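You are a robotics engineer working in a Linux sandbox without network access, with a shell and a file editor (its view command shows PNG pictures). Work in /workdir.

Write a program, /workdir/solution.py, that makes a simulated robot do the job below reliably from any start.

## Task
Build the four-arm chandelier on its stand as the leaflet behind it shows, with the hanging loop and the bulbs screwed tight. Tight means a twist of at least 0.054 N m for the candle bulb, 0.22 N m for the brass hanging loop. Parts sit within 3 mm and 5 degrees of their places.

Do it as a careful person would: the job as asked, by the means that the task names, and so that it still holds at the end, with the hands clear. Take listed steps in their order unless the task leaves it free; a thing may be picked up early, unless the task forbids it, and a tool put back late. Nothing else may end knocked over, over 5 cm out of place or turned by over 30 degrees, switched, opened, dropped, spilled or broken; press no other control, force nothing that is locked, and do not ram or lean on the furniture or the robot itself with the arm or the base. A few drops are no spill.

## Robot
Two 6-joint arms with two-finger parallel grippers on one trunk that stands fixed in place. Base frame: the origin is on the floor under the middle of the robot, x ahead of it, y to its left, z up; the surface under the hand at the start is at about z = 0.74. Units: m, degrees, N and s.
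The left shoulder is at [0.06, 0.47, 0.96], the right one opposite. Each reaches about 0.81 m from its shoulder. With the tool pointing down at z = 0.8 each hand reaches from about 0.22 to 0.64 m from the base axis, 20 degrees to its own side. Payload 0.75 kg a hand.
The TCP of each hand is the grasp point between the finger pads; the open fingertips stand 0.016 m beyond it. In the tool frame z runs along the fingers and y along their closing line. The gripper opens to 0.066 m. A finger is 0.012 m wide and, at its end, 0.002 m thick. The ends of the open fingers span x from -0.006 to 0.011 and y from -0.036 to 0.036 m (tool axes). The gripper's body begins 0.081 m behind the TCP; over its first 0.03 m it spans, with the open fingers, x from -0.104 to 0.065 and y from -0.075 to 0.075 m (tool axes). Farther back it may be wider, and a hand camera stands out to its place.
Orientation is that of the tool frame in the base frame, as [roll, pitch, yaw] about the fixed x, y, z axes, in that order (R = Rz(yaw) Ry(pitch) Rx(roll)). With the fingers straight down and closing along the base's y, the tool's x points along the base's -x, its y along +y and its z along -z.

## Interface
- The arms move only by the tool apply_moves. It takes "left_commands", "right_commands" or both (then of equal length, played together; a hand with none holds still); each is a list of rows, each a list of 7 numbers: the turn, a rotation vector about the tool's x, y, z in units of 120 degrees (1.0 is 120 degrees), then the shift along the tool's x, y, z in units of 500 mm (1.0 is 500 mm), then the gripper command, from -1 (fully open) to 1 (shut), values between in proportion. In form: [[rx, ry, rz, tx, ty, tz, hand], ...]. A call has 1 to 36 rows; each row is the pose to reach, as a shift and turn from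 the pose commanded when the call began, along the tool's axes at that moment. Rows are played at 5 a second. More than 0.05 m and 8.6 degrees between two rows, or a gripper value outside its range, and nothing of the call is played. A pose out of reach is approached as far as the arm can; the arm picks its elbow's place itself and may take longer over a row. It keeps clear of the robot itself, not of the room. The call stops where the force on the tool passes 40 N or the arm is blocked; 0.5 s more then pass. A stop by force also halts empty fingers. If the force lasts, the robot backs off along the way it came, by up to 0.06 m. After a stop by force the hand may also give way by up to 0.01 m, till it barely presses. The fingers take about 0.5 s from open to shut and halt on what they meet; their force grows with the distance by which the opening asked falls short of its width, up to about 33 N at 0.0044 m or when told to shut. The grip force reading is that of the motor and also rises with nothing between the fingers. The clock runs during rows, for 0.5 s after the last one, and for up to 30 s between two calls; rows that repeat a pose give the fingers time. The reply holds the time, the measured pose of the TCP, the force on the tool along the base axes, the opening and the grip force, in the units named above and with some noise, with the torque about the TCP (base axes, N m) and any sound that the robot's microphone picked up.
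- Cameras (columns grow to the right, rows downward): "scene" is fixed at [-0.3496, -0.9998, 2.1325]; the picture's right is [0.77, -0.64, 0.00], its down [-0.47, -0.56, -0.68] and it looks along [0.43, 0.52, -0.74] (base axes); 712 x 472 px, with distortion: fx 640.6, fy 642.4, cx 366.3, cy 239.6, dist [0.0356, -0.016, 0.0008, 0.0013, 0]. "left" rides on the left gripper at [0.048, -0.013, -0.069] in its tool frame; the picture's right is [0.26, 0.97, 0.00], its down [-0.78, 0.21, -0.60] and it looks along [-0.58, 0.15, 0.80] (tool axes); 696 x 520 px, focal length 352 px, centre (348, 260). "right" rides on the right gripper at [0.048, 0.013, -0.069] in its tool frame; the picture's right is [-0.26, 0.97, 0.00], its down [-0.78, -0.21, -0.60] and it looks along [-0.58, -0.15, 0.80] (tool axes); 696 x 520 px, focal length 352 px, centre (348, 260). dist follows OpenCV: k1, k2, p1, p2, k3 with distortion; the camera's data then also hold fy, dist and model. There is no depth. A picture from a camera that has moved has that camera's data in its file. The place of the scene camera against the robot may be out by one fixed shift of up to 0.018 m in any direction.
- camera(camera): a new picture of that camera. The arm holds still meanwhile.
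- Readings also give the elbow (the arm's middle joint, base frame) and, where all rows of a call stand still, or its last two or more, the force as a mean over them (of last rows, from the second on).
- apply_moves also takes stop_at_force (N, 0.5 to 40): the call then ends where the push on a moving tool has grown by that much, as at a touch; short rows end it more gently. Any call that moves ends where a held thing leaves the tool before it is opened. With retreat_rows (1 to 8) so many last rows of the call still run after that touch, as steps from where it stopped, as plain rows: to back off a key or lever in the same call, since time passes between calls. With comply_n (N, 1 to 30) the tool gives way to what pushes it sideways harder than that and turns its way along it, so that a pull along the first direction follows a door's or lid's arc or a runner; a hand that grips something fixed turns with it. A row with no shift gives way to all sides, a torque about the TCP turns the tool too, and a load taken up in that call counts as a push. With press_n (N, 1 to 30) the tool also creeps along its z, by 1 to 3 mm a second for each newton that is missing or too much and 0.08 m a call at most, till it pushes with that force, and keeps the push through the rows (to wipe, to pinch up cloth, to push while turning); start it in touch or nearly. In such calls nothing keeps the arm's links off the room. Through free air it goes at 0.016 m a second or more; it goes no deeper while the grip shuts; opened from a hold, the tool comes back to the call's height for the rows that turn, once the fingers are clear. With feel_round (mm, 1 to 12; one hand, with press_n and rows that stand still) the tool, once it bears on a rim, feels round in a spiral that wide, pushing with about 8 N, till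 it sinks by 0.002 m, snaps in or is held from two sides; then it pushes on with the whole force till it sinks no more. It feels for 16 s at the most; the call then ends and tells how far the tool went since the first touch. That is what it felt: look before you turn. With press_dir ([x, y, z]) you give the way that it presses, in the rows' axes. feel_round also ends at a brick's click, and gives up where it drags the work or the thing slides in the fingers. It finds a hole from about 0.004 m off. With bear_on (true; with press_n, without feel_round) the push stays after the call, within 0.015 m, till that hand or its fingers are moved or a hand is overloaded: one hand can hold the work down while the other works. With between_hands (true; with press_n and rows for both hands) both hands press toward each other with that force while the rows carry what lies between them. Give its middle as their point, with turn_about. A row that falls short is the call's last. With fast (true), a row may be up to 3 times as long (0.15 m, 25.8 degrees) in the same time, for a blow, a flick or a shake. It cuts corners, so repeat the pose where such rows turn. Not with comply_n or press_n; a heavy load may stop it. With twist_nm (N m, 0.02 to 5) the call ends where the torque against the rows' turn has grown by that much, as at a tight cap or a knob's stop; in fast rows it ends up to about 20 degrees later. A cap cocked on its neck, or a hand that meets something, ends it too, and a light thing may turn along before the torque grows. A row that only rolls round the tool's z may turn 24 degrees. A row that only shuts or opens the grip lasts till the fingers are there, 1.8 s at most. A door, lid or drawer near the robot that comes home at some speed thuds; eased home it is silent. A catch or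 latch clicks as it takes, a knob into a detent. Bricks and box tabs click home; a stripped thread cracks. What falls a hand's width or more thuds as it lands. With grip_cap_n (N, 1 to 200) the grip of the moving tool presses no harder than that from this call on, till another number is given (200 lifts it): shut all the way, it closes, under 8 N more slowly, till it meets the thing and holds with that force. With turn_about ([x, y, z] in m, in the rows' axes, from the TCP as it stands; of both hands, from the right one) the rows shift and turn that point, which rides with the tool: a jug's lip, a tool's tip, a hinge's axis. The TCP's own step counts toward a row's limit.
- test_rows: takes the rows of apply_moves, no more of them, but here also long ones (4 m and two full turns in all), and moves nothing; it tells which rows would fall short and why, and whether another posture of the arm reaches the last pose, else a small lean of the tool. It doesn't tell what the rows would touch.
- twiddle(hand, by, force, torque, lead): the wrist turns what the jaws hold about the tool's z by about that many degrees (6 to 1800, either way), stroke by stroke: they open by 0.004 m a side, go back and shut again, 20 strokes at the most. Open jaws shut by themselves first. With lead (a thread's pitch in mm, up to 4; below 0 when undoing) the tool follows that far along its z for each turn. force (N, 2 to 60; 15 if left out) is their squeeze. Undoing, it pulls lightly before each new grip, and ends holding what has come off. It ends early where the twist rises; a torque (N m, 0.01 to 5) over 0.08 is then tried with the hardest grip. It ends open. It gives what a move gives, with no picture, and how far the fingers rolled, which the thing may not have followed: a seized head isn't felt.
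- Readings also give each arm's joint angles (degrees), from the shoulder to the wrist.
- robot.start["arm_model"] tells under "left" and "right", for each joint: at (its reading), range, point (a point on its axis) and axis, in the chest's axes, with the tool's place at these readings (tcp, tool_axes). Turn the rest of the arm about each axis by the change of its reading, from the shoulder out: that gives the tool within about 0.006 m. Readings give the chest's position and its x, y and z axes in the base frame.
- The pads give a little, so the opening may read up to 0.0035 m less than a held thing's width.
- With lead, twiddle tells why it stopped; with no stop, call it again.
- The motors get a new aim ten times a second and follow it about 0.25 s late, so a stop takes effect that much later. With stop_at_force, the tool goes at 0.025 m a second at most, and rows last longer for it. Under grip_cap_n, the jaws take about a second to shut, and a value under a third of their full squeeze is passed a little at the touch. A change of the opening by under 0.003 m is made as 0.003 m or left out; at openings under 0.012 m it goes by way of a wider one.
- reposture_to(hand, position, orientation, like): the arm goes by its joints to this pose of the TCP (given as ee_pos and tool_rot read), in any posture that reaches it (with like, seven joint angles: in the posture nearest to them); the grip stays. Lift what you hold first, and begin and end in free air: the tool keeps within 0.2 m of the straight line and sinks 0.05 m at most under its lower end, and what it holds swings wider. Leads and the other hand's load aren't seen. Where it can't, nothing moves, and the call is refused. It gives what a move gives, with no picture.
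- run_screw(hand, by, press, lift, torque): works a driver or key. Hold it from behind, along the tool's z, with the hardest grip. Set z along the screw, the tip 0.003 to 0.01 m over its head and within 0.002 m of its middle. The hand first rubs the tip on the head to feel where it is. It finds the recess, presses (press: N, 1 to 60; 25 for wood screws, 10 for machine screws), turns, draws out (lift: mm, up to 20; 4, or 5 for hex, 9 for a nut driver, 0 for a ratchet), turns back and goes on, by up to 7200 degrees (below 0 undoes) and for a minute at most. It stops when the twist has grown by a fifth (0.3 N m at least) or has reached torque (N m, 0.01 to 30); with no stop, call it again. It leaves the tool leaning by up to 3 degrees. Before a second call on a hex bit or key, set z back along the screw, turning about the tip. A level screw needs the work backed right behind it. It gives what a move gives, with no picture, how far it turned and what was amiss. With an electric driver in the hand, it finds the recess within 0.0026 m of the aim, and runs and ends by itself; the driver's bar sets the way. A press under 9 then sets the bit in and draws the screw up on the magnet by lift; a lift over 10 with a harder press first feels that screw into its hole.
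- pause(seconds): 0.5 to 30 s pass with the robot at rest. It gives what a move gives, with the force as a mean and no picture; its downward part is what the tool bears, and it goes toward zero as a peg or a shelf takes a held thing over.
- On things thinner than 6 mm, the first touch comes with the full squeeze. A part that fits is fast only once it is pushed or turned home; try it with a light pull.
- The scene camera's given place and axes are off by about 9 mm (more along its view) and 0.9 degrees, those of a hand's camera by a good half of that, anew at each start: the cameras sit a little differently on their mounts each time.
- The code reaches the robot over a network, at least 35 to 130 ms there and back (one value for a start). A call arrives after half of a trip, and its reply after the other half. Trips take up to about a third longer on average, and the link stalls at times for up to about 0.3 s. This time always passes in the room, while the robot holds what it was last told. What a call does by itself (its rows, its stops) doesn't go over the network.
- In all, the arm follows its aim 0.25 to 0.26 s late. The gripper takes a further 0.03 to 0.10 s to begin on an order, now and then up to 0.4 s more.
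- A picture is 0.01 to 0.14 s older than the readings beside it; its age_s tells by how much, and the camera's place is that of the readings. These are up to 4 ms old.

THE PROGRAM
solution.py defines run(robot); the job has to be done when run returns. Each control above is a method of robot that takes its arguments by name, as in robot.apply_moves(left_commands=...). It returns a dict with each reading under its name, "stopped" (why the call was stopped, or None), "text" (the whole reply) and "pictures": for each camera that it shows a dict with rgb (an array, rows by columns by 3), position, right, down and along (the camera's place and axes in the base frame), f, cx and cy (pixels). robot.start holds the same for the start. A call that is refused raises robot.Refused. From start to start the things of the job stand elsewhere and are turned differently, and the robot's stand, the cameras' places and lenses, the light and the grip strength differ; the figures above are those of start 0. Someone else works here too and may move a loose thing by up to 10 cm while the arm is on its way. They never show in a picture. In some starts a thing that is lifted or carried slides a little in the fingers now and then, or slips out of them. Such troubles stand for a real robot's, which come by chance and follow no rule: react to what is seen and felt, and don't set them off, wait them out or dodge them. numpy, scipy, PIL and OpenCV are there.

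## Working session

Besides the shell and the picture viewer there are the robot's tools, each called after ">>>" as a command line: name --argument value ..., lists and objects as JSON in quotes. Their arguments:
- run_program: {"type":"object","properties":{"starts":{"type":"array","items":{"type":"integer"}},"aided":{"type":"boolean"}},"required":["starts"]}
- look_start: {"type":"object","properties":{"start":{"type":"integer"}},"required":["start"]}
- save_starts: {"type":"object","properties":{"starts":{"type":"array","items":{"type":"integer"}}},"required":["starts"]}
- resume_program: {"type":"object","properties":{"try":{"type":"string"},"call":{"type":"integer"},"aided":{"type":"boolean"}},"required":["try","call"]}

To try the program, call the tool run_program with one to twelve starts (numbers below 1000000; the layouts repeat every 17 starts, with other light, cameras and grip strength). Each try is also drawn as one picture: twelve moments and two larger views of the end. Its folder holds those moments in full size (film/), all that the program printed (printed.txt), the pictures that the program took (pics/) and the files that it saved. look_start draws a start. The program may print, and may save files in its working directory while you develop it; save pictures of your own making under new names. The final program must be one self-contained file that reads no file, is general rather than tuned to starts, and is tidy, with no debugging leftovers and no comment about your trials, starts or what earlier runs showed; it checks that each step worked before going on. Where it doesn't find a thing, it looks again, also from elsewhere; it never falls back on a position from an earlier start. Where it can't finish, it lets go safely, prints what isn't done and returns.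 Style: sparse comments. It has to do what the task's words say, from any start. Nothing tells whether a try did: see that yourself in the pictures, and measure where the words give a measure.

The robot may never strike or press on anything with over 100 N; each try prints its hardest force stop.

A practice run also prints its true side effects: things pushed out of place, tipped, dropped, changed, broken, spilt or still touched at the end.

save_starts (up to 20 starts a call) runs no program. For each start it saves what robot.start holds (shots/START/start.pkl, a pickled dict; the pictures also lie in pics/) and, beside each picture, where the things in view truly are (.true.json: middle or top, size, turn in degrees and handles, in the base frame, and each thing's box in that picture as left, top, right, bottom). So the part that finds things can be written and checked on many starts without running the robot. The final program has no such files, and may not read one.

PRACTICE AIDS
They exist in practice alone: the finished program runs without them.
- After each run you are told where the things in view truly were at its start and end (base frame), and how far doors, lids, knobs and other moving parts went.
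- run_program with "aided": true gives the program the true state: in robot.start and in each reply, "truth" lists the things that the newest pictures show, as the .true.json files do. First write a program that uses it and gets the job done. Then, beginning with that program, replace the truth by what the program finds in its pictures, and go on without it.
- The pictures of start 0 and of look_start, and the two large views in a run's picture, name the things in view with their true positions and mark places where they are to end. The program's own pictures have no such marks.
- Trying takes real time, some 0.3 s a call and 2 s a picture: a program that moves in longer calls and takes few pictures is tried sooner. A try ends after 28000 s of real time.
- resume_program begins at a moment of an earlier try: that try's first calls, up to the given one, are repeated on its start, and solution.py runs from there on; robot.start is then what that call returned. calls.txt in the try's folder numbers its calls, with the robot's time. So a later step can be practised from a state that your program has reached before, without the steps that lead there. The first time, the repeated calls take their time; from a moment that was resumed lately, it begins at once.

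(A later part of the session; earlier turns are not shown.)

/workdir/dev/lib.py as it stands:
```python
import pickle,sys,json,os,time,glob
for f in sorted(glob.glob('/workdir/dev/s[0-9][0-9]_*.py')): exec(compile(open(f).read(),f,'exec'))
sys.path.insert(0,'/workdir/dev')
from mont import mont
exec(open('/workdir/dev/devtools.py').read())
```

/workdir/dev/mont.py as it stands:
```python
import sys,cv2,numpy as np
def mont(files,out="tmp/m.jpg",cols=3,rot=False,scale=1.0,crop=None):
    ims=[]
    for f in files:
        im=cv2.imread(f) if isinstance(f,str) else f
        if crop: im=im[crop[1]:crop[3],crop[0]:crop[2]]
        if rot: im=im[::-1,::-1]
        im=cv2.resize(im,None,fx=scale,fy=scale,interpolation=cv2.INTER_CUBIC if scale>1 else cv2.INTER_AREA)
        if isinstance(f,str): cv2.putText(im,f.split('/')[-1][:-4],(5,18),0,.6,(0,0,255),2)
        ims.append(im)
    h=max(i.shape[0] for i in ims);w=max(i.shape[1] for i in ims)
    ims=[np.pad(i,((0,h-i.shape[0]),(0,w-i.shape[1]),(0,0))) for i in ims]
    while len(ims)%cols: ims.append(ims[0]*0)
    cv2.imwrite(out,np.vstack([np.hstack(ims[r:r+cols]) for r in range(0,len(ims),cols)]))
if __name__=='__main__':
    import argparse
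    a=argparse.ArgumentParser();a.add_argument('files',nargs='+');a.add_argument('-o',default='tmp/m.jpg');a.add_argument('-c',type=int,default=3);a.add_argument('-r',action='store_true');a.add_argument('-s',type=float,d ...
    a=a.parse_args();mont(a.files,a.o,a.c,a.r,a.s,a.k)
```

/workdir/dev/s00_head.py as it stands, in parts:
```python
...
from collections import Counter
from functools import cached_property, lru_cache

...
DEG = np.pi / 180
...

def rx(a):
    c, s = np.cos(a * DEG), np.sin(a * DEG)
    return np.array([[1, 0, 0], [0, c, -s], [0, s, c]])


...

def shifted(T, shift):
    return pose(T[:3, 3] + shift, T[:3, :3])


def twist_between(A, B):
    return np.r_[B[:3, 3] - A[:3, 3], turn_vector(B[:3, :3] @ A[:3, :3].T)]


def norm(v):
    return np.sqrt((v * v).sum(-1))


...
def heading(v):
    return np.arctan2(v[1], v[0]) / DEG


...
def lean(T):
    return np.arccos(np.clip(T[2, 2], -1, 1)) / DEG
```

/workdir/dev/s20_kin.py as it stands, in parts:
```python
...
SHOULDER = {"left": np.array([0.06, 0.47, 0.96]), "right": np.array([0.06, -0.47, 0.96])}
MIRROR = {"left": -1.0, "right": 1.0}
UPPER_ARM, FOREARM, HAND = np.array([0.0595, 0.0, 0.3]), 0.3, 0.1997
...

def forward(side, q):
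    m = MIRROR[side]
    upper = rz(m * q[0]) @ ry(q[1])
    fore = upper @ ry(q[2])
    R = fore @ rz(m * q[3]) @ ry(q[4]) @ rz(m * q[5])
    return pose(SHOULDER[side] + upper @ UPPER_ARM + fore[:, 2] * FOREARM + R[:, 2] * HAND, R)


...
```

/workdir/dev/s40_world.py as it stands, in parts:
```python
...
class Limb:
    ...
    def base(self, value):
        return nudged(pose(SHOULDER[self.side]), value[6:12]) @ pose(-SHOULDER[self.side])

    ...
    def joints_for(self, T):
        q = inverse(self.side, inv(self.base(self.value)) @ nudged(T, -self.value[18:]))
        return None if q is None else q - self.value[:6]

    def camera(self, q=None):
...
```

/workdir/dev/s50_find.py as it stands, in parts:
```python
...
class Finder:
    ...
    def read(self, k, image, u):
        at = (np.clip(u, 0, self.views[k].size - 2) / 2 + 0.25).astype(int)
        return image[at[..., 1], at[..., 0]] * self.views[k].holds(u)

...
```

```bash
cd /workdir; cat tmp/e7.py; grep -n "bulb\|stroke" -r runs/019_start0/printed.txt runs/017_start0/printed.txt | head; tail -25 runs/017_start0/solution.py | cut -c1-330; tail -42 runs/020_start0/printed.txt | cut -c1-200
```

```text
exec_arm=0
def tool_at(h,p,tilt=0,roll=0):
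    return aim(h.side,p,tilt,roll)
def pick(W,h,t,z,tag,tilt=0,roll=0,open_=OPEN,x=-.0034,**kw):
    G=lambda:aim(h.side,apply(t.pose(),np.array([0,0,z])),tilt,roll)@pose([x,0,0])
    print('--',t.kind,h.joints_for(G()))
    goto(h,shifted(G(),[0,0,.15]));h.jaws(OPEN);h.slide(shifted(G(),[0,0,.07]),.02);print(fmt(shot(W,h,tag+'a')));h.jaws(open_)
    g=G();settle(h,shifted(g,[0,0,.02]),1);settle(h,g);rep(h,'at',g);grab(W,h,t,**kw);v0=t.value;rep(h,'shut',g);print(fmt(shot(W,h,tag+'b')),show(t,v0))
    h.slide(shifted(g,[0,0,.03]),.004);h.slide(shifted(g,[0,0,.12]),.01);W.belief.blur(t.ids,spread(.5,1));print(fmt(shot(W,h,tag+'c')),show(t,v0));rep(h,'up')
    return v0
def seat_fn(h,t,frame,roll=None):
    def seat(dz):
        F=frame()@pose([0,0,dz]);best=None
        for a in range(0,360,3):
            T=F@pose(R=rz(a))@inv(t.value);q=h.joints_for(T)
            if q is not None:
                c=abs(wrap(heading(-T[:2,0]+T[:2,2]*1e-3)-heading(F[:3,3]-SHOULDER[h.side])-(roll or 0)))
                if best is None or c<best[0]: best=c,a
        return best[1]
    a=seat(0)
    return lambda dz:frame()@pose([0,0,dz],rz(a))@inv(t.value)
def put(W,h,t,seat,v0,tag,dzs,high=.02):
    print(h.joints_for(seat(high)))
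    T=h.pose();goto(h,shifted(aim(h.side,(T[:3,3]+SHOULDER[h.side]*[1,1,0]*.2)/[1.2,1.2,1]*[1,1,0]+[0,0,1.0]),[0,0,0]))
    goto(h,seat(high));print(fmt(shot(W,h,tag+'d')),show(t,v0));print(settle(h,seat(.003)));print(fmt(shot(W,h,tag+'e')),show(t,v0))
    print(settle(h,seat(.002),.4));rep(h,'above',seat(.002))
    for dz in dzs:
        h.slide(seat(dz),.004,learn=False);rep(h,f'in {dz}',seat(dz))
    W.belief.blur(t.ids,spread(1,3));print(fmt(shot(W,h,tag+'f')),show(t,v0))
def release(W,h,t,parent,drop,up,tag):
    h.slide(h.pose());h.jaws(min(OPEN,h.width+.014));t.attach(parent);t.value=shifted(t.value,[0,0,-drop]);W.belief.blur(t.ids,spread(2,2));h.slide(shifted(h.pose(),[0,0,up]),.02);print(fmt(shot(W,h,tag+'g')),show(t));rep(h,'rel')
def kind(W,k): return [p for p in W.parts if p.kind==k]
def pick_arm(W,h,arm,tag,z=.066):
    best=None
    for a in (90,-90):
        grasp=pose([.0911,0,z],rz(a)@DOWN)@pose([-.0034,0,0])
        q=h.joints_for(arm.pose()@grasp)
        if best is None or abs(q[5]+40)<best[0]: best=abs(q[5]+40),grasp
    grasp=best[1]
    G=arm.pose()@grasp;print(h.joints_for(G))
    goto(h,shifted(G,[0,0,.17]));h.jaws(.04);h.slide(shifted(G,[0,0,.05]),.02);print(fmt(shot(W,h,tag+'a')));G=arm.pose()@grasp
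    settle(h,G);rep(h,'at',G);shot(W,h,tag+'b');grab(W,h,arm);v0=arm.value;rep(h,'shut',G);print(fmt(shot(W,h,tag+'c')),show(arm,v0))
    h.slide(shifted(G,[0,0,.03]),.004);rep(h,'up');h.slide(shifted(G,[0,0,.19]),.01);W.belief.blur(arm.ids,spread(1,2));print(fmt(shot(W,h,tag+'d')),show(arm,v0))
    return v0
def put_arm(robot,W,h,arm,k,v0,tag,off=(0,0)):
    b=W.body
    seat=lambda dz:b.pose()@pose(R=rz(90*k))@pose([.029+off[0],off[1],.0874+dz])@inv(arm.value)
    print(h.joints_for(seat(.06)))
    goto(h,seat(.07));print(fmt(shot(W,h,tag+'e')));h.slide(seat(.02),.02);print(fmt(shot(W,h,tag+'f')),show(arm,v0));print(settle(h,seat(.004)));print(fmt(shot(W,h,tag+'g')),show(arm,v0),show(b))
    print(settle(h,seat(.002),.3));rep(h,'above',seat(.002))
    for dz in(-.002,-.005,-.009,-.014,-.02,-.026):
        h.slide(seat(dz),.003,learn=False);rep(h,f'in {dz}',seat(dz))
    W.belief.blur(arm.ids,spread(1,3));print(fmt(shot(W,h,tag+'h')),show(arm,v0))
    h.slide(h.pose());h.jaws(.04);arm.attach(b);W.belief.blur(arm.ids,spread(2,2));h.slide(shifted(h.pose(),[0,0,.06]),.02);print(fmt(shot(W,h,tag+'i')),show(arm))
    h.slide(shifted(h.pose(),[0,0,.06]),.02)
def run(robot):
    robot=Tap(robot);W,H=restore(robot,'/workdir/runs/019_start0/cp_look.pkl');b=W.body
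    try:
        for k,z in(('plate',.0877),('baluster',.0997),('bead',.1517)): kind(W,k)[0].put(pose([0,0,z]),spread(.4,.5),b)
        h=H['left'];t=kind(W,'loop')[0]
        G=lambda:t.pose()@pose([0,0,.043],DOWN)
        goto(h,shifted(G(),[0,0,.05]));h.jaws(.03);print(fmt(shot(W,h,'a')));g=G();settle(h,g);rep(h,'at',g);shot(W,h,'b');grab(W,h,t);v0=t.value;rep(h,'shut',g);print(fmt(shot(W,h,'c')),show(t,v0))
        h.slide(shifted(g,[0,0,.03]),.004);h.slide(shifted(g,[-.04,.03,.12]),.01);W.belief.blur(t.ids,spread(.5,2));print(fmt(shot(W,h,'d')),show(t,v0));rep(h,'up')
        top=lambda:b.pose()@pose([0,0,.194])
        s=seat_fn(h,t,top,-100);put(W,h,t,s,v0,'L',(-.002,-.005,-.008,-.011),.02)
        checkpoint(robot,(W,H),'on')
        def spin(d,dz=0,**kw):
            n=int(abs(d)/10)+1;C=h.command
            return h.play([C@pose([0,0,dz*(k+1)/n],rz(d*(k+1)/n)) for k in range(n)]+[C@pose([0,0,dz],rz(d))],**kw)
        def pr(tag): print(tag,'q5 %.1f lag %.2f'%(h.q[5],inverse('left',h.command)[5]-h.q[5]),(h.pose()[:3,3]*1000).round(1),'Mz',h.reply['left_wrist_torque'][2],'w',h.width,h.reply['stopped'] or '',h.reply.get('sound') or '')
        for stroke in range(12):
            tight=False
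            while h.q[5]>-140 and not tight:
                spin(20,.0001);pr(stroke);tight=abs(h.reply['left_wrist_torque'][2])>.17
            if tight: break
            h.jaws(.055);shot(W,h,f's{stroke}');spin(-180);h.jaws(0)
        checkpoint(robot,(W,H),'tight')
        for i in range(12):
            spin(3);pr('fin')
            if i%3==2: tru(robot,'body')
        h.jaws(.055);h.slide(shifted(h.pose(),[0,0,.02]));shot(W,h,'z')
    except Exception: traceback.print_exc(file=sys.stdout)
    robot.save()
runs/017_start0/printed.txt:149:-- bulb [ 15.58    7.875 135.7     2.271  35.364   0.644]
runs/017_start0/printed.txt:153:tra0.66 bul0.87 bul0.82 bulb [-0.8 -0.3 57. ] [-0.4  1.1  1.5 -0.3 -0.2  0. ] sd [0.2 0.2 0.3 0.2 0.4 2.2]
runs/017_start0/printed.txt:154:tra0.80 pan0.62 sle0.89 bul0.80 bulb [-0.8 -0.3 56.8] [-0.5  1.1  1.3 -0.1 -0.2  0. ] sd [0.2 0.2 0.3 0.2 0.3 2.4]
runs/017_start0/printed.txt:157:tra0.82 bod0.88 arm0.69 pla0.85 bal0.28 pan0.74 sle0.87 bul0.67 bulb [-0.9 -0.3 56.8] [-0.5  1.1  1.2 -0.1 -0.2 -0.1] sd [0.2 0.1 0.2 0.1 0.3 2.4]
runs/017_start0/printed.txt:159:tra0.80 bod0.90 arm0.72 pla0.87 bal0.23 pan0.73 sle0.85 bul0.65 bulb [-0.9 -0.3 56.7] [-0.5  1.1  1.2 -0.1 -0.3 -0.1] sd [0.2 0.1 0.2 0.1 0.2 2.4]
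runs/017_start0/printed.txt:166:tra0.80 bod0.84 arm0.61 pla0.85 pan0.74 sle0.78 bul0.61 bulb [-1.1 -0.2 56.9] [-0.7  1.2  1.3 -0.4 -0.3 -0.2] sd [0.3 0.2 0.4 0.3 0.5 3.8]
runs/017_start0/printed.txt:190:strokes: 6
runs/017_start0/printed.txt:193:tra0.32 bod0.68 arm0.65 pan0.41 pan0.00 sle0.97 sle0.00 sle0.00 bul0.10 bul0.16 bul0.00 bul0.00 fin0.88 fin0.95 bulb [-1.1 -0.2 56.8] [-0.7  1.2  1.3 -0.4 -0.3 -0.2] sd [0.3 0.2 0.4 0.3 0.5 3.8]
runs/017_start0/printed.txt:214:strokes: 4
runs/017_start0/printed.txt:215:stopped: the arm has no room for the strokes
        G=aim('right',c+[0,0,.0874+.014],30,0)@pose([-.003,0,-.008]);pre=G@pose([0,0,-.06])
        goto(h,shifted(pre,[0,0,.13]));h.slide(pre,.02);shot(W,h);settle(h,G);h.jaws(0)
        h.slide(shifted(G,[-.06,.03,0]),.005,learn=False)
        h.slide(h.pose());h.jaws(OPEN);h.slide(h.pose()@pose([0,0,-.06]));h.slide(shifted(h.pose(),[0,0,.15]),.02)
        goto(h,aim('right',[.25,-.42,1.03]))
        b.put(dict(truth_things(robot.camera(camera='scene')['truth']))['body'],spread((.6,.6,.3),(.2,.2,1)));print(show(b))
        h=H['left'];arms=sorted(kind(W,'arm'),key=lambda p:p.value[0,3])
        v0=pick_arm(W,h,arms[0],'A');put_arm(robot,W,h,arms[0],2,v0,'A')
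        top=lambda:b.pose()@pose([0,0,.194])
        t=kind(W,'plate')[0];v0=pick(W,h,t,.0175,'P');s=seat_fn(h,t,top);put(W,h,t,s,v0,'P',(-.003,-.008,-.02,-.05,-.08),.01);release(W,h,t,b,.0266,.1,'P')
        t=kind(W,'baluster')[0];v0=pick(W,h,t,.024,'B');s=seat_fn(h,t,top);put(W,h,t,s,v0,'B',(-.003,-.008,-.02,-.05,-.08,-.09),.01);release(W,h,t,b,.005,.09,'B')
        tru(robot,'plate');tru(robot,'balu')
        t=kind(W,'loop')[0];print(show(t));goto(h,aim('left',[.45,.2,1.0]));print(fmt(shot(W,h,'L0')),show(t));goto(h,aim('left',[.25,.42,1.03]))
        h=H['right']
        t=kind(W,'bead')[0];v0=pick(W,h,t,.021,'D');s=seat_fn(h,t,top);put(W,h,t,s,v0,'D',(-.003,-.008,-.02,-.035,-.046),.01);release(W,h,t,b,0,.05,'D')
        a=arms[0];top=lambda:a.pose()@pose([.0911,0,.0829])
        t=min(kind(W,'pan'),key=lambda p:p.value[0,3]);v0=pick(W,h,t,.0195,'N');s=seat_fn(h,t,top,90);put(W,h,t,s,v0,'N',(-.003,-.008,-.02,-.035,-.047),.02);release(W,h,t,a,0,.09,'N')
        t=min(kind(W,'sleeve'),key=lambda p:norm(p.value[:2,3]-[.447,-.297]));v0=pick(W,h,t,.033,'S',open_=.05);s=seat_fn(h,t,top,90);put(W,h,t,s,v0,'S',(-.003,-.008,-.02,-.035,-.046),.02);release(W,h,t,a,0,.07,'S')
        tru(robot,'bead');tru(robot,'pan');tru(robot,'sleeve')
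        t=kind(W,'bulb')[0];v0=pick(W,h,t,.056,'U',x=0,grip_cap_n=15);s=seat_fn(h,t,top,90);put(W,h,t,s,v0,'U',(-.002,-.005,-.008,-.012),.02)
        h.slide(shifted(h.pose(),[0,0,-.002]));rep(h,'pre')
        for i in range(3):
            r=h.take(robot.twiddle(hand='right',by=1080,force=10,torque=.07,lead=2.8));print(r['text']);rep(h,'tw');print(fmt(shot(W,h,f'U{i}')),show(t,v0))
    except Exception: traceback.print_exc(file=sys.stdout)
    robot.save()
8 q5 -19.8 lag -0.48 [317.7   6.2 979.8] Mz 0.06 w 0.0043  
8 q5 -39.8 lag -0.49 [317.7   6.1 979.6] Mz 0.06 w 0.0043  
8 q5 -59.6 lag -0.68 [317.7   6.1 979.5] Mz 0.02 w 0.0043  
8 q5 -79.7 lag -0.60 [317.6   6.1 979.3] Mz 0.08 w 0.0043  
8 q5 -99.8 lag -0.48 [317.6   6.1 979.4] Mz 0.12 w 0.0043  
8 q5 -119.7 lag -0.57 [317.5   6.2 979.2] Mz 0.08 w 0.0043  
8 q5 -139.8 lag -0.46 [317.5   6.4 979. ] Mz 0.08 w 0.0043  
8 q5 -160.0 lag -0.27 [317.6   6.5 978.9] Mz 0.07 w 0.0043  
9 q5 0.3 lag -0.51 [317.8   6.7 979. ] Mz 0.1 w 0.0045  
9 q5 -19.9 lag -0.35 [318.    6.8 979. ] Mz 0.05 w 0.0045  
9 q5 -39.7 lag -0.56 [318.    6.8 978.9] Mz 0.03 w 0.0045  
9 q5 -59.8 lag -0.42 [318.1   6.7 978.8] Mz 0.07 w 0.0045  
9 q5 -79.9 lag -0.39 [318.2   6.6 978.7] Mz 0.1 w 0.0045  
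9 q5 -100.0 lag -0.27 [318.3   6.5 978.5] Mz 0.06 w 0.0045  
9 q5 -119.7 lag -0.57 [318.3   6.6 978.4] Mz 0.04 w 0.0045  
9 q5 -139.9 lag -0.38 [318.1   6.6 978.3] Mz 0.08 w 0.0045  
9 q5 -159.7 lag -0.50 [318.2   6.6 978.1] Mz 0.08 w 0.0045  
10 q5 0.0 lag -0.28 [317.6   7.  978.6] Mz 0.08 w 0.0047  
10 q5 -20.0 lag -0.24 [317.8   7.  978.5] Mz 0.08 w 0.0047  
10 q5 -39.8 lag -0.44 [317.8   7.1 978.4] Mz 0.09 w 0.0047  
10 q5 -59.9 lag -0.33 [318.    7.  978.3] Mz 0.07 w 0.0047  
10 q5 -80.0 lag -0.27 [318.3   6.8 978.5] Mz 0.05 w 0.0047  
10 q5 -100.0 lag -0.25 [318.4   6.6 978.3] Mz 0.09 w 0.0047  
10 q5 -119.7 lag -0.55 [318.4   6.5 978.1] Mz 0.1 w 0.0047  
10 q5 -139.2 lag -1.03 [317.8   6.2 978. ] Mz 0.2 w 0.0047  
CHECKPOINT tight call 300
fin q5 -142.1 lag -1.15 [317.7   6.3 978. ] Mz 0.21 w 0.0047  
fin q5 -145.2 lag -1.04 [317.7   6.3 978. ] Mz 0.26 w 0.0047  
fin q5 -148.1 lag -1.13 [317.9   6.2 977.9] Mz 0.29 w 0.0047  
  truth brass chandelier body [0.317, 0.006, 0.848] -25.0 0 [0.752, 0.945]
fin q5 -151.1 lag -1.13 [317.8   6.3 977.9] Mz 0.3 w 0.0047  
fin q5 -153.7 lag -1.53 [317.9   6.2 977.8] Mz 0.35 w 0.0047  
fin q5 -156.4 lag -1.81 [317.8   6.4 977.9] Mz 0.41 w 0.0047  
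  truth brass chandelier body [0.317, 0.006, 0.848] -25.0 0 [0.752, 0.945]
fin q5 -159.4 lag -1.81 [317.9   6.3 977.8] Mz 0.47 w 0.0047  
fin q5 -162.1 lag -2.13 [317.7   6.4 977.9] Mz 0.52 w 0.0047  
fin q5 -164.9 lag -2.34 [317.9   6.3 977.8] Mz 0.57 w 0.0047  
  truth brass chandelier body [0.317, 0.006, 0.848] -25.0 0 [0.752, 0.945]
fin q5 -167.9 lag -2.34 [317.8   6.4 977.8] Mz 0.58 w 0.0049  
fin q5 -170.5 lag -2.74 [317.8   6.4 977.8] Mz 0.72 w 0.0049  
fin q5 -172.4 lag -3.86 [317.8   6.4 977.7] Mz 0.74 w 0.0049  
  truth brass chandelier body [0.317, 0.006, 0.848] -25.0 0 [0.752, 0.945]
```

```bash
cd /workdir; python - <<'E'
import pickle,glob,re,collections
C=collections.Counter();ex={}
for f in sorted(glob.glob('runs/0[01]*/log.pkl'))+['runs/020_start0/log.pkl']:
    try: L=pickle.load(open(f,'rb'))
    except Exception as e: continue
    for e in L[1:]:
        n,kw,r=e[:3]
        for line in r.get('text','').split('\n'):
            if re.match(r'(t:|left_|right_|chest)',line): continue
            k=n+': '+re.sub(r'[-\d.]+','#',line)[:150];C[k]+=1;ex[k]=(f[5:8],line[:330],r.get('stopped'))
for k,c in C.most_common(40): print(c,k[:14],ex[k])
print(r.keys())
E
```

```text
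Traceback (most recent call last):
  File "<stdin>", line 8, in <module>
AttributeError: 'list' object has no attribute 'get'
```

```bash
cd /workdir; python - <<'E'
import pickle,glob,re,collections
C=collections.Counter();ex={}
for f in sorted(glob.glob('runs/0[01]*/log.pkl'))+['runs/020_start0/log.pkl']:
    try: L=pickle.load(open(f,'rb'))
    except Exception as e: continue
    for e in L[1:]:
        r=next((x for x in e if isinstance(x,dict) and 'text' in x),None)
        if r is None: continue
        for line in r['text'].split('\n'):
            if re.match(r'(t:|left_|right_|chest)',line): continue
            k=re.sub(r'[-\d.]+','#',line)[:100];C[k]+=1;ex[k]=(f[5:8],line[:400],r.get('stopped'))
for k,c in C.most_common(40): print(c,ex[k])
print(r.keys())
E
```

```text
721 ('020', "left joints allow a turn about the tool's z of: [0.0, -350.0]", None)
602 ('019', "right joints allow a turn about the tool's z of: [170.0, -170.0]", None)
206 ('020', 'taken', None)
3 ('016', "right hand out of reach, approached as far as the arm can: row 3 (row 3: the arm can't take that pose from this posture; short by 0.004 m and 0.0 degrees)", None)
3 ('017', 'fingers rolled: 2.0', 'the arm has no room for the strokes')
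3 ('017', 'strokes: 3', 'the arm has no room for the strokes')
2 ('017', 'stopped: the arm has no room for the strokes', 'the arm has no room for the strokes')
1 ('005', "left hand out of reach, approached as far as the arm can: row 2 (row 2: the arm would meet the robot's body; short by 0.018 m and 8.0 degrees)", None)
1 ('007', "stopped in row 3 (right hand): the force on the tool changed by as much as was asked; the commanded pose now lies on the row's line, as far along as the tool got", "stopped in row 3 (right hand): the force on the tool changed by as much as was asked; the commanded pose now lies on the row's line, as far along as the tool got")
1 ('012', 'stopped in row 5 (right hand): the held thing left the tool; the commanded pose is now the measured one', 'stopped in row 5 (right hand): the held thing left the tool; the commanded pose is now the measured one')
1 ('014', 'right hand out of reach, approached as far as the arm can: row 15 (row 15: joint 4 at its end (1 is at the shoulder); short by 0.011 m and 2.0 degrees)', None)
1 ('017', 'stopped: the twist at the wrist rose to the torque asked for', 'the twist at the wrist rose to the torque asked for')
dict_keys(['stopped', 'text', 'taken', 'truth', 'pictures'])
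```

```bash
cd /workdir; python - <<'E'
s=open('dev/s00_head.py').read()
a=s.index('def rx(a)');b=s.index('def shifted')
s=s[:a]+'''def about_axis(k, degrees):
    R, i, j = np.zeros(np.shape(degrees) + (3, 3)), (k + 1) % 3, (k + 2) % 3
    c, s = np.cos(np.multiply(degrees, DEG)), np.sin(np.multiply(degrees, DEG))
    R[..., k, k], R[..., i, i], R[..., j, j], R[..., j, i], R[..., i, j] = 1, c, c, s, -s
    return R


rx, ry, rz = (partial(about_axis, k) for k in range(3))


def turn(vector):
    return cv2.Rodrigues(np.asarray(vector, float))[0]


def turn_vector(R):
    return Rotation.from_matrix(R).as_rotvec()


def pose(p=(0, 0, 0), R=np.eye(3)):
    T = np.zeros(np.broadcast_shapes(np.shape(p)[:-1], R.shape[:-2]) + (4, 4))
    T[..., :3, :3], T[..., :3, 3], T[..., 3, 3] = R, p, 1
    return T


def inv(T):
    return np.linalg.inv(T)


def apply(T, points):
    return points @ T[..., :3, :3].swapaxes(-1, -2) + (T[:3, 3] if T.ndim == 2 else T[..., None, :3, 3])


def nudged(T, twist):
    """T shifted by twist[:3] and turned about its own origin by twist[3:]."""
    return pose(T[..., :3, 3] + twist[:3], turn(twist[3:]) @ T[..., :3, :3])


def shifted(T, shift):
    return pose(T[..., :3, 3] + shift, T[..., :3, :3])
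'''+s[s.index('\n\ndef twist_between'):]
s=s.replace('np.arctan2(v[1], v[0])','np.arctan2(v[..., 1], v[..., 0])').replace('np.clip(T[2, 2], -1, 1)','np.clip(T[..., 2, 2], -1, 1)').replace('cached_property, lru_cache','cached_property, lru_cache, partial')
open('dev/s00_head.py','w').write(s)
s=open('dev/s20_kin.py').read()
s=s[:s.index('def forward')]+'''def elbow(side, q):
    return SHOULDER[side] + rz(MIRROR[side] * q[..., 0]) @ ry(q[..., 1]) @ UPPER_ARM


def forward(side, q):
    m = MIRROR[side]
    fore = rz(m * q[..., 0]) @ ry(q[..., 1] + q[..., 2])
    R = fore @ rz(m * q[..., 3]) @ ry(q[..., 4]) @ rz(m * q[..., 5])
    return pose(elbow(side, q) + fore[..., 2] * FOREARM + R[..., 2] * HAND, R)


def inverse(side, T):
    """Joint angles for poses of the tool; out of reach, those of the stretched arm."""
    m, upper = MIRROR[side], norm(UPPER_ARM)
    wrist = T[..., :3, 3] - T[..., :3, 2] * HAND - SHOULDER[side]
    cosine = np.clip((norm(wrist) ** 2 - upper ** 2 - FOREARM ** 2) / (2 * upper * FOREARM), -1, 1)
    bend, crank, swing = np.arccos(cosine), np.arctan2(UPPER_ARM[0], UPPER_ARM[2]), heading(wrist)
    pitch = (np.arctan2(norm(wrist[..., :2]), wrist[..., 2]) - crank
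             - np.arctan2(FOREARM * np.sin(bend), upper + FOREARM * cosine)) / DEG
    bend = (bend + crank) / DEG
    M = (rz(swing) @ ry(pitch + bend)).swapaxes(-1, -2) @ T[..., :3, :3]
    return np.stack([m * swing, pitch, bend, m * heading(M[..., 2]), lean(M), m * heading(M[..., 2, :2] * [-1, 1])], -1)


def strain(q):
    """How awkward postures are; infinite beyond the joints' ranges."""
    low, high = np.array([[-100, -60, 21, -150, 20, -162], [140, 66, 141, 150, 122, 162]])
    slack = np.minimum(q - low, high - q)
    cost = (np.clip(1 - slack / [20, 6, 20, 70, 18, 30], 0, 1) ** 2).sum(-1)
    return np.where(slack.min(-1) < 0, np.inf, cost)
'''
open('dev/s20_kin.py','w').write(s)
s=open('dev/s40_world.py').read()
s=s.replace('''        q = inverse(self.side, inv(self.base(self.value)) @ nudged(T, -self.value[18:]))
        return None if q is None else q - self.value[:6]
''','''        return inverse(self.side, inv(self.base(self.value)) @ nudged(T, -self.value[18:])) - self.value[:6]
''')
open('dev/s40_world.py','w').write(s)
E
cat > tmp/t1.py <<'E'
exec(open('dev/lib.py').read())
rng=np.random.default_rng(0);q=rng.uniform([-50,-30,20,-150,20,-160],[120,60,140,150,120,160],(1000,6))
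for s in SHOULDER: print(np.abs(inverse(s,forward(s,q))-q).max(), inverse(s,forward(s,q[0]))-q[0])
print(forward('left',np.array([54.0, 26.7, 64.8, 0.0, 89.4, 53.9])))
t=time.time();[forward('left',q[0]) for _ in range(1000)];print(time.time()-t)
E
python tmp/t1.py; grep -B2 -A2 -i "side effect\|pushed" runs/016_start0/printed.txt | head; ls runs/016_start0 runs/014_start0| head -30
```

```text
190.32206988974565 [ 0. -0.  0.  0.  0.  0.]
190.32206988974565 [ 0. -0.  0.  0.  0.  0.]
[[-1.     0.002 -0.009  0.345]
 [ 0.002  1.     0.013  0.078]
 [ 0.009  0.013 -1.     0.994]
 [ 0.     0.     0.     1.   ]]
0.04084324836730957
runs/014_start0:
calls.txt
film
film.png
log.pkl
pics
printed.txt
solution.py
v_a.jpg
v_b.jpg
v_c.jpg
v_d.jpg
v_e.jpg
v_f.jpg
v_g.jpg
v_h.jpg
v_i.jpg
v_j.jpg
v_k.jpg
v_l.jpg

runs/016_start0:
calls.txt
film
film.png
log.pkl
pics
printed.txt
solution.py
```

```bash
cd /workdir; ls dev tmp runs; wc -l dev/*.py; cat dev/mk.sh dev/lib.py
```

```text
dev:
ba.py
base0.py
base1.py
devrun.py
devtools.py
fit.py
lib.py
mk.sh
mont.py
replay.py
s00_head.py
s10_solids.py
s15_parts.py
s20_kin.py
s30_pic.py
s40_world.py
s50_find.py
s60_hand.py
shapes_dev.py

runs:
002_start1
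003_start0
004_start0
005_start0
006_start1
006_start2
006_start3
007_start1
008_start16
009_start0
010_start0
011_start0
012_start0
013_start0
014_start0
015_start0
016_start0
017_start0
018_start0
019_start0
020_start0
021_start0
021_start1
021_start13
021_start14
021_start15
021_start2
021_start3
021_start4
021_start5
021_start6
021_start7
021_start9

tmp:
an1.py
an2.py
b1.py
b2.py
b3.py
b4.py
b5.py
ba1.pkl
ba1.py
ba2.pkl
ba2.py
ba3.pkl
ba3.py
ba4.pkl
ba4.py
c1.py
cams16.pkl
col.py
cov.py
e1.py
e2.py
e3.py
e4.py
e5.py
e6.py
e7.py
e8.py
ebase.py
em.pkl
em1.py
em2.py
em3.py
f1.py
f2.py
fit_arm.jpg
fit_arm.txt
fit_baluster.jpg
fit_baluster.txt
fit_bead.jpg
fit_bead.txt
fit_body.jpg
fit_body.txt
fit_bulb.jpg
fit_bulb.txt
fit_loop.jpg
fit_loop.txt
fit_pan.jpg
fit_pan.txt
fit_plate.jpg
fit_plate.txt
fit_sleeve.jpg
fit_sleeve.txt
frames_015_start0.pkl
frames_017_start0.pkl
frames_019_start0.pkl
frames_s0.pkl
frames_s13.pkl
frames_s14.pkl
frames_s2.pkl
frames_s3.pkl
frames_s7.pkl
init16.py
kin.py
l1.py
lay0.pkl
lay1.pkl
lay13.pkl
lay14.pkl
lay15.pkl
lay2.pkl
lay3.pkl
lay4.pkl
lay5.pkl
lay6.pkl
lay7.pkl
lay9.pkl
m.jpg
m2.jpg
o1.txt
o2.txt
p1.py
sfm.py
sfm16.pkl
sheet.py
sheet_left0.jpg
sheet_left1.jpg
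sheet_right0.jpg
sheet_right1.jpg
sheet_scene0.jpg
sheet_scene1.jpg
t1.py
top.py
v.py
v1.py
v2.py
  113 dev/ba.py
   44 dev/base0.py
   31 dev/base1.py
   69 dev/devrun.py
   27 dev/devtools.py
   64 dev/fit.py
    5 dev/lib.py
   18 dev/mont.py
   23 dev/replay.py
   84 dev/s00_head.py
  193 dev/s10_solids.py
   62 dev/s15_parts.py
   40 dev/s20_kin.py
   95 dev/s30_pic.py
  327 dev/s40_world.py
  284 dev/s50_find.py
   90 dev/s60_hand.py
   57 dev/shapes_dev.py
 1626 total
#!/bin/bash
cd /workdir; cat dev/s[0-9][0-9]_*.py > solution.py
if [ -n "$1" ]; then cat dev/devtools.py dev/devrun.py $1 >> solution.py; fi
python -m py_compile solution.py
import pickle,sys,json,os,time,glob
for f in sorted(glob.glob('/workdir/dev/s[0-9][0-9]_*.py')): exec(compile(open(f).read(),f,'exec'))
sys.path.insert(0,'/workdir/dev')
from mont import mont
exec(open('/workdir/dev/devtools.py').read())
```

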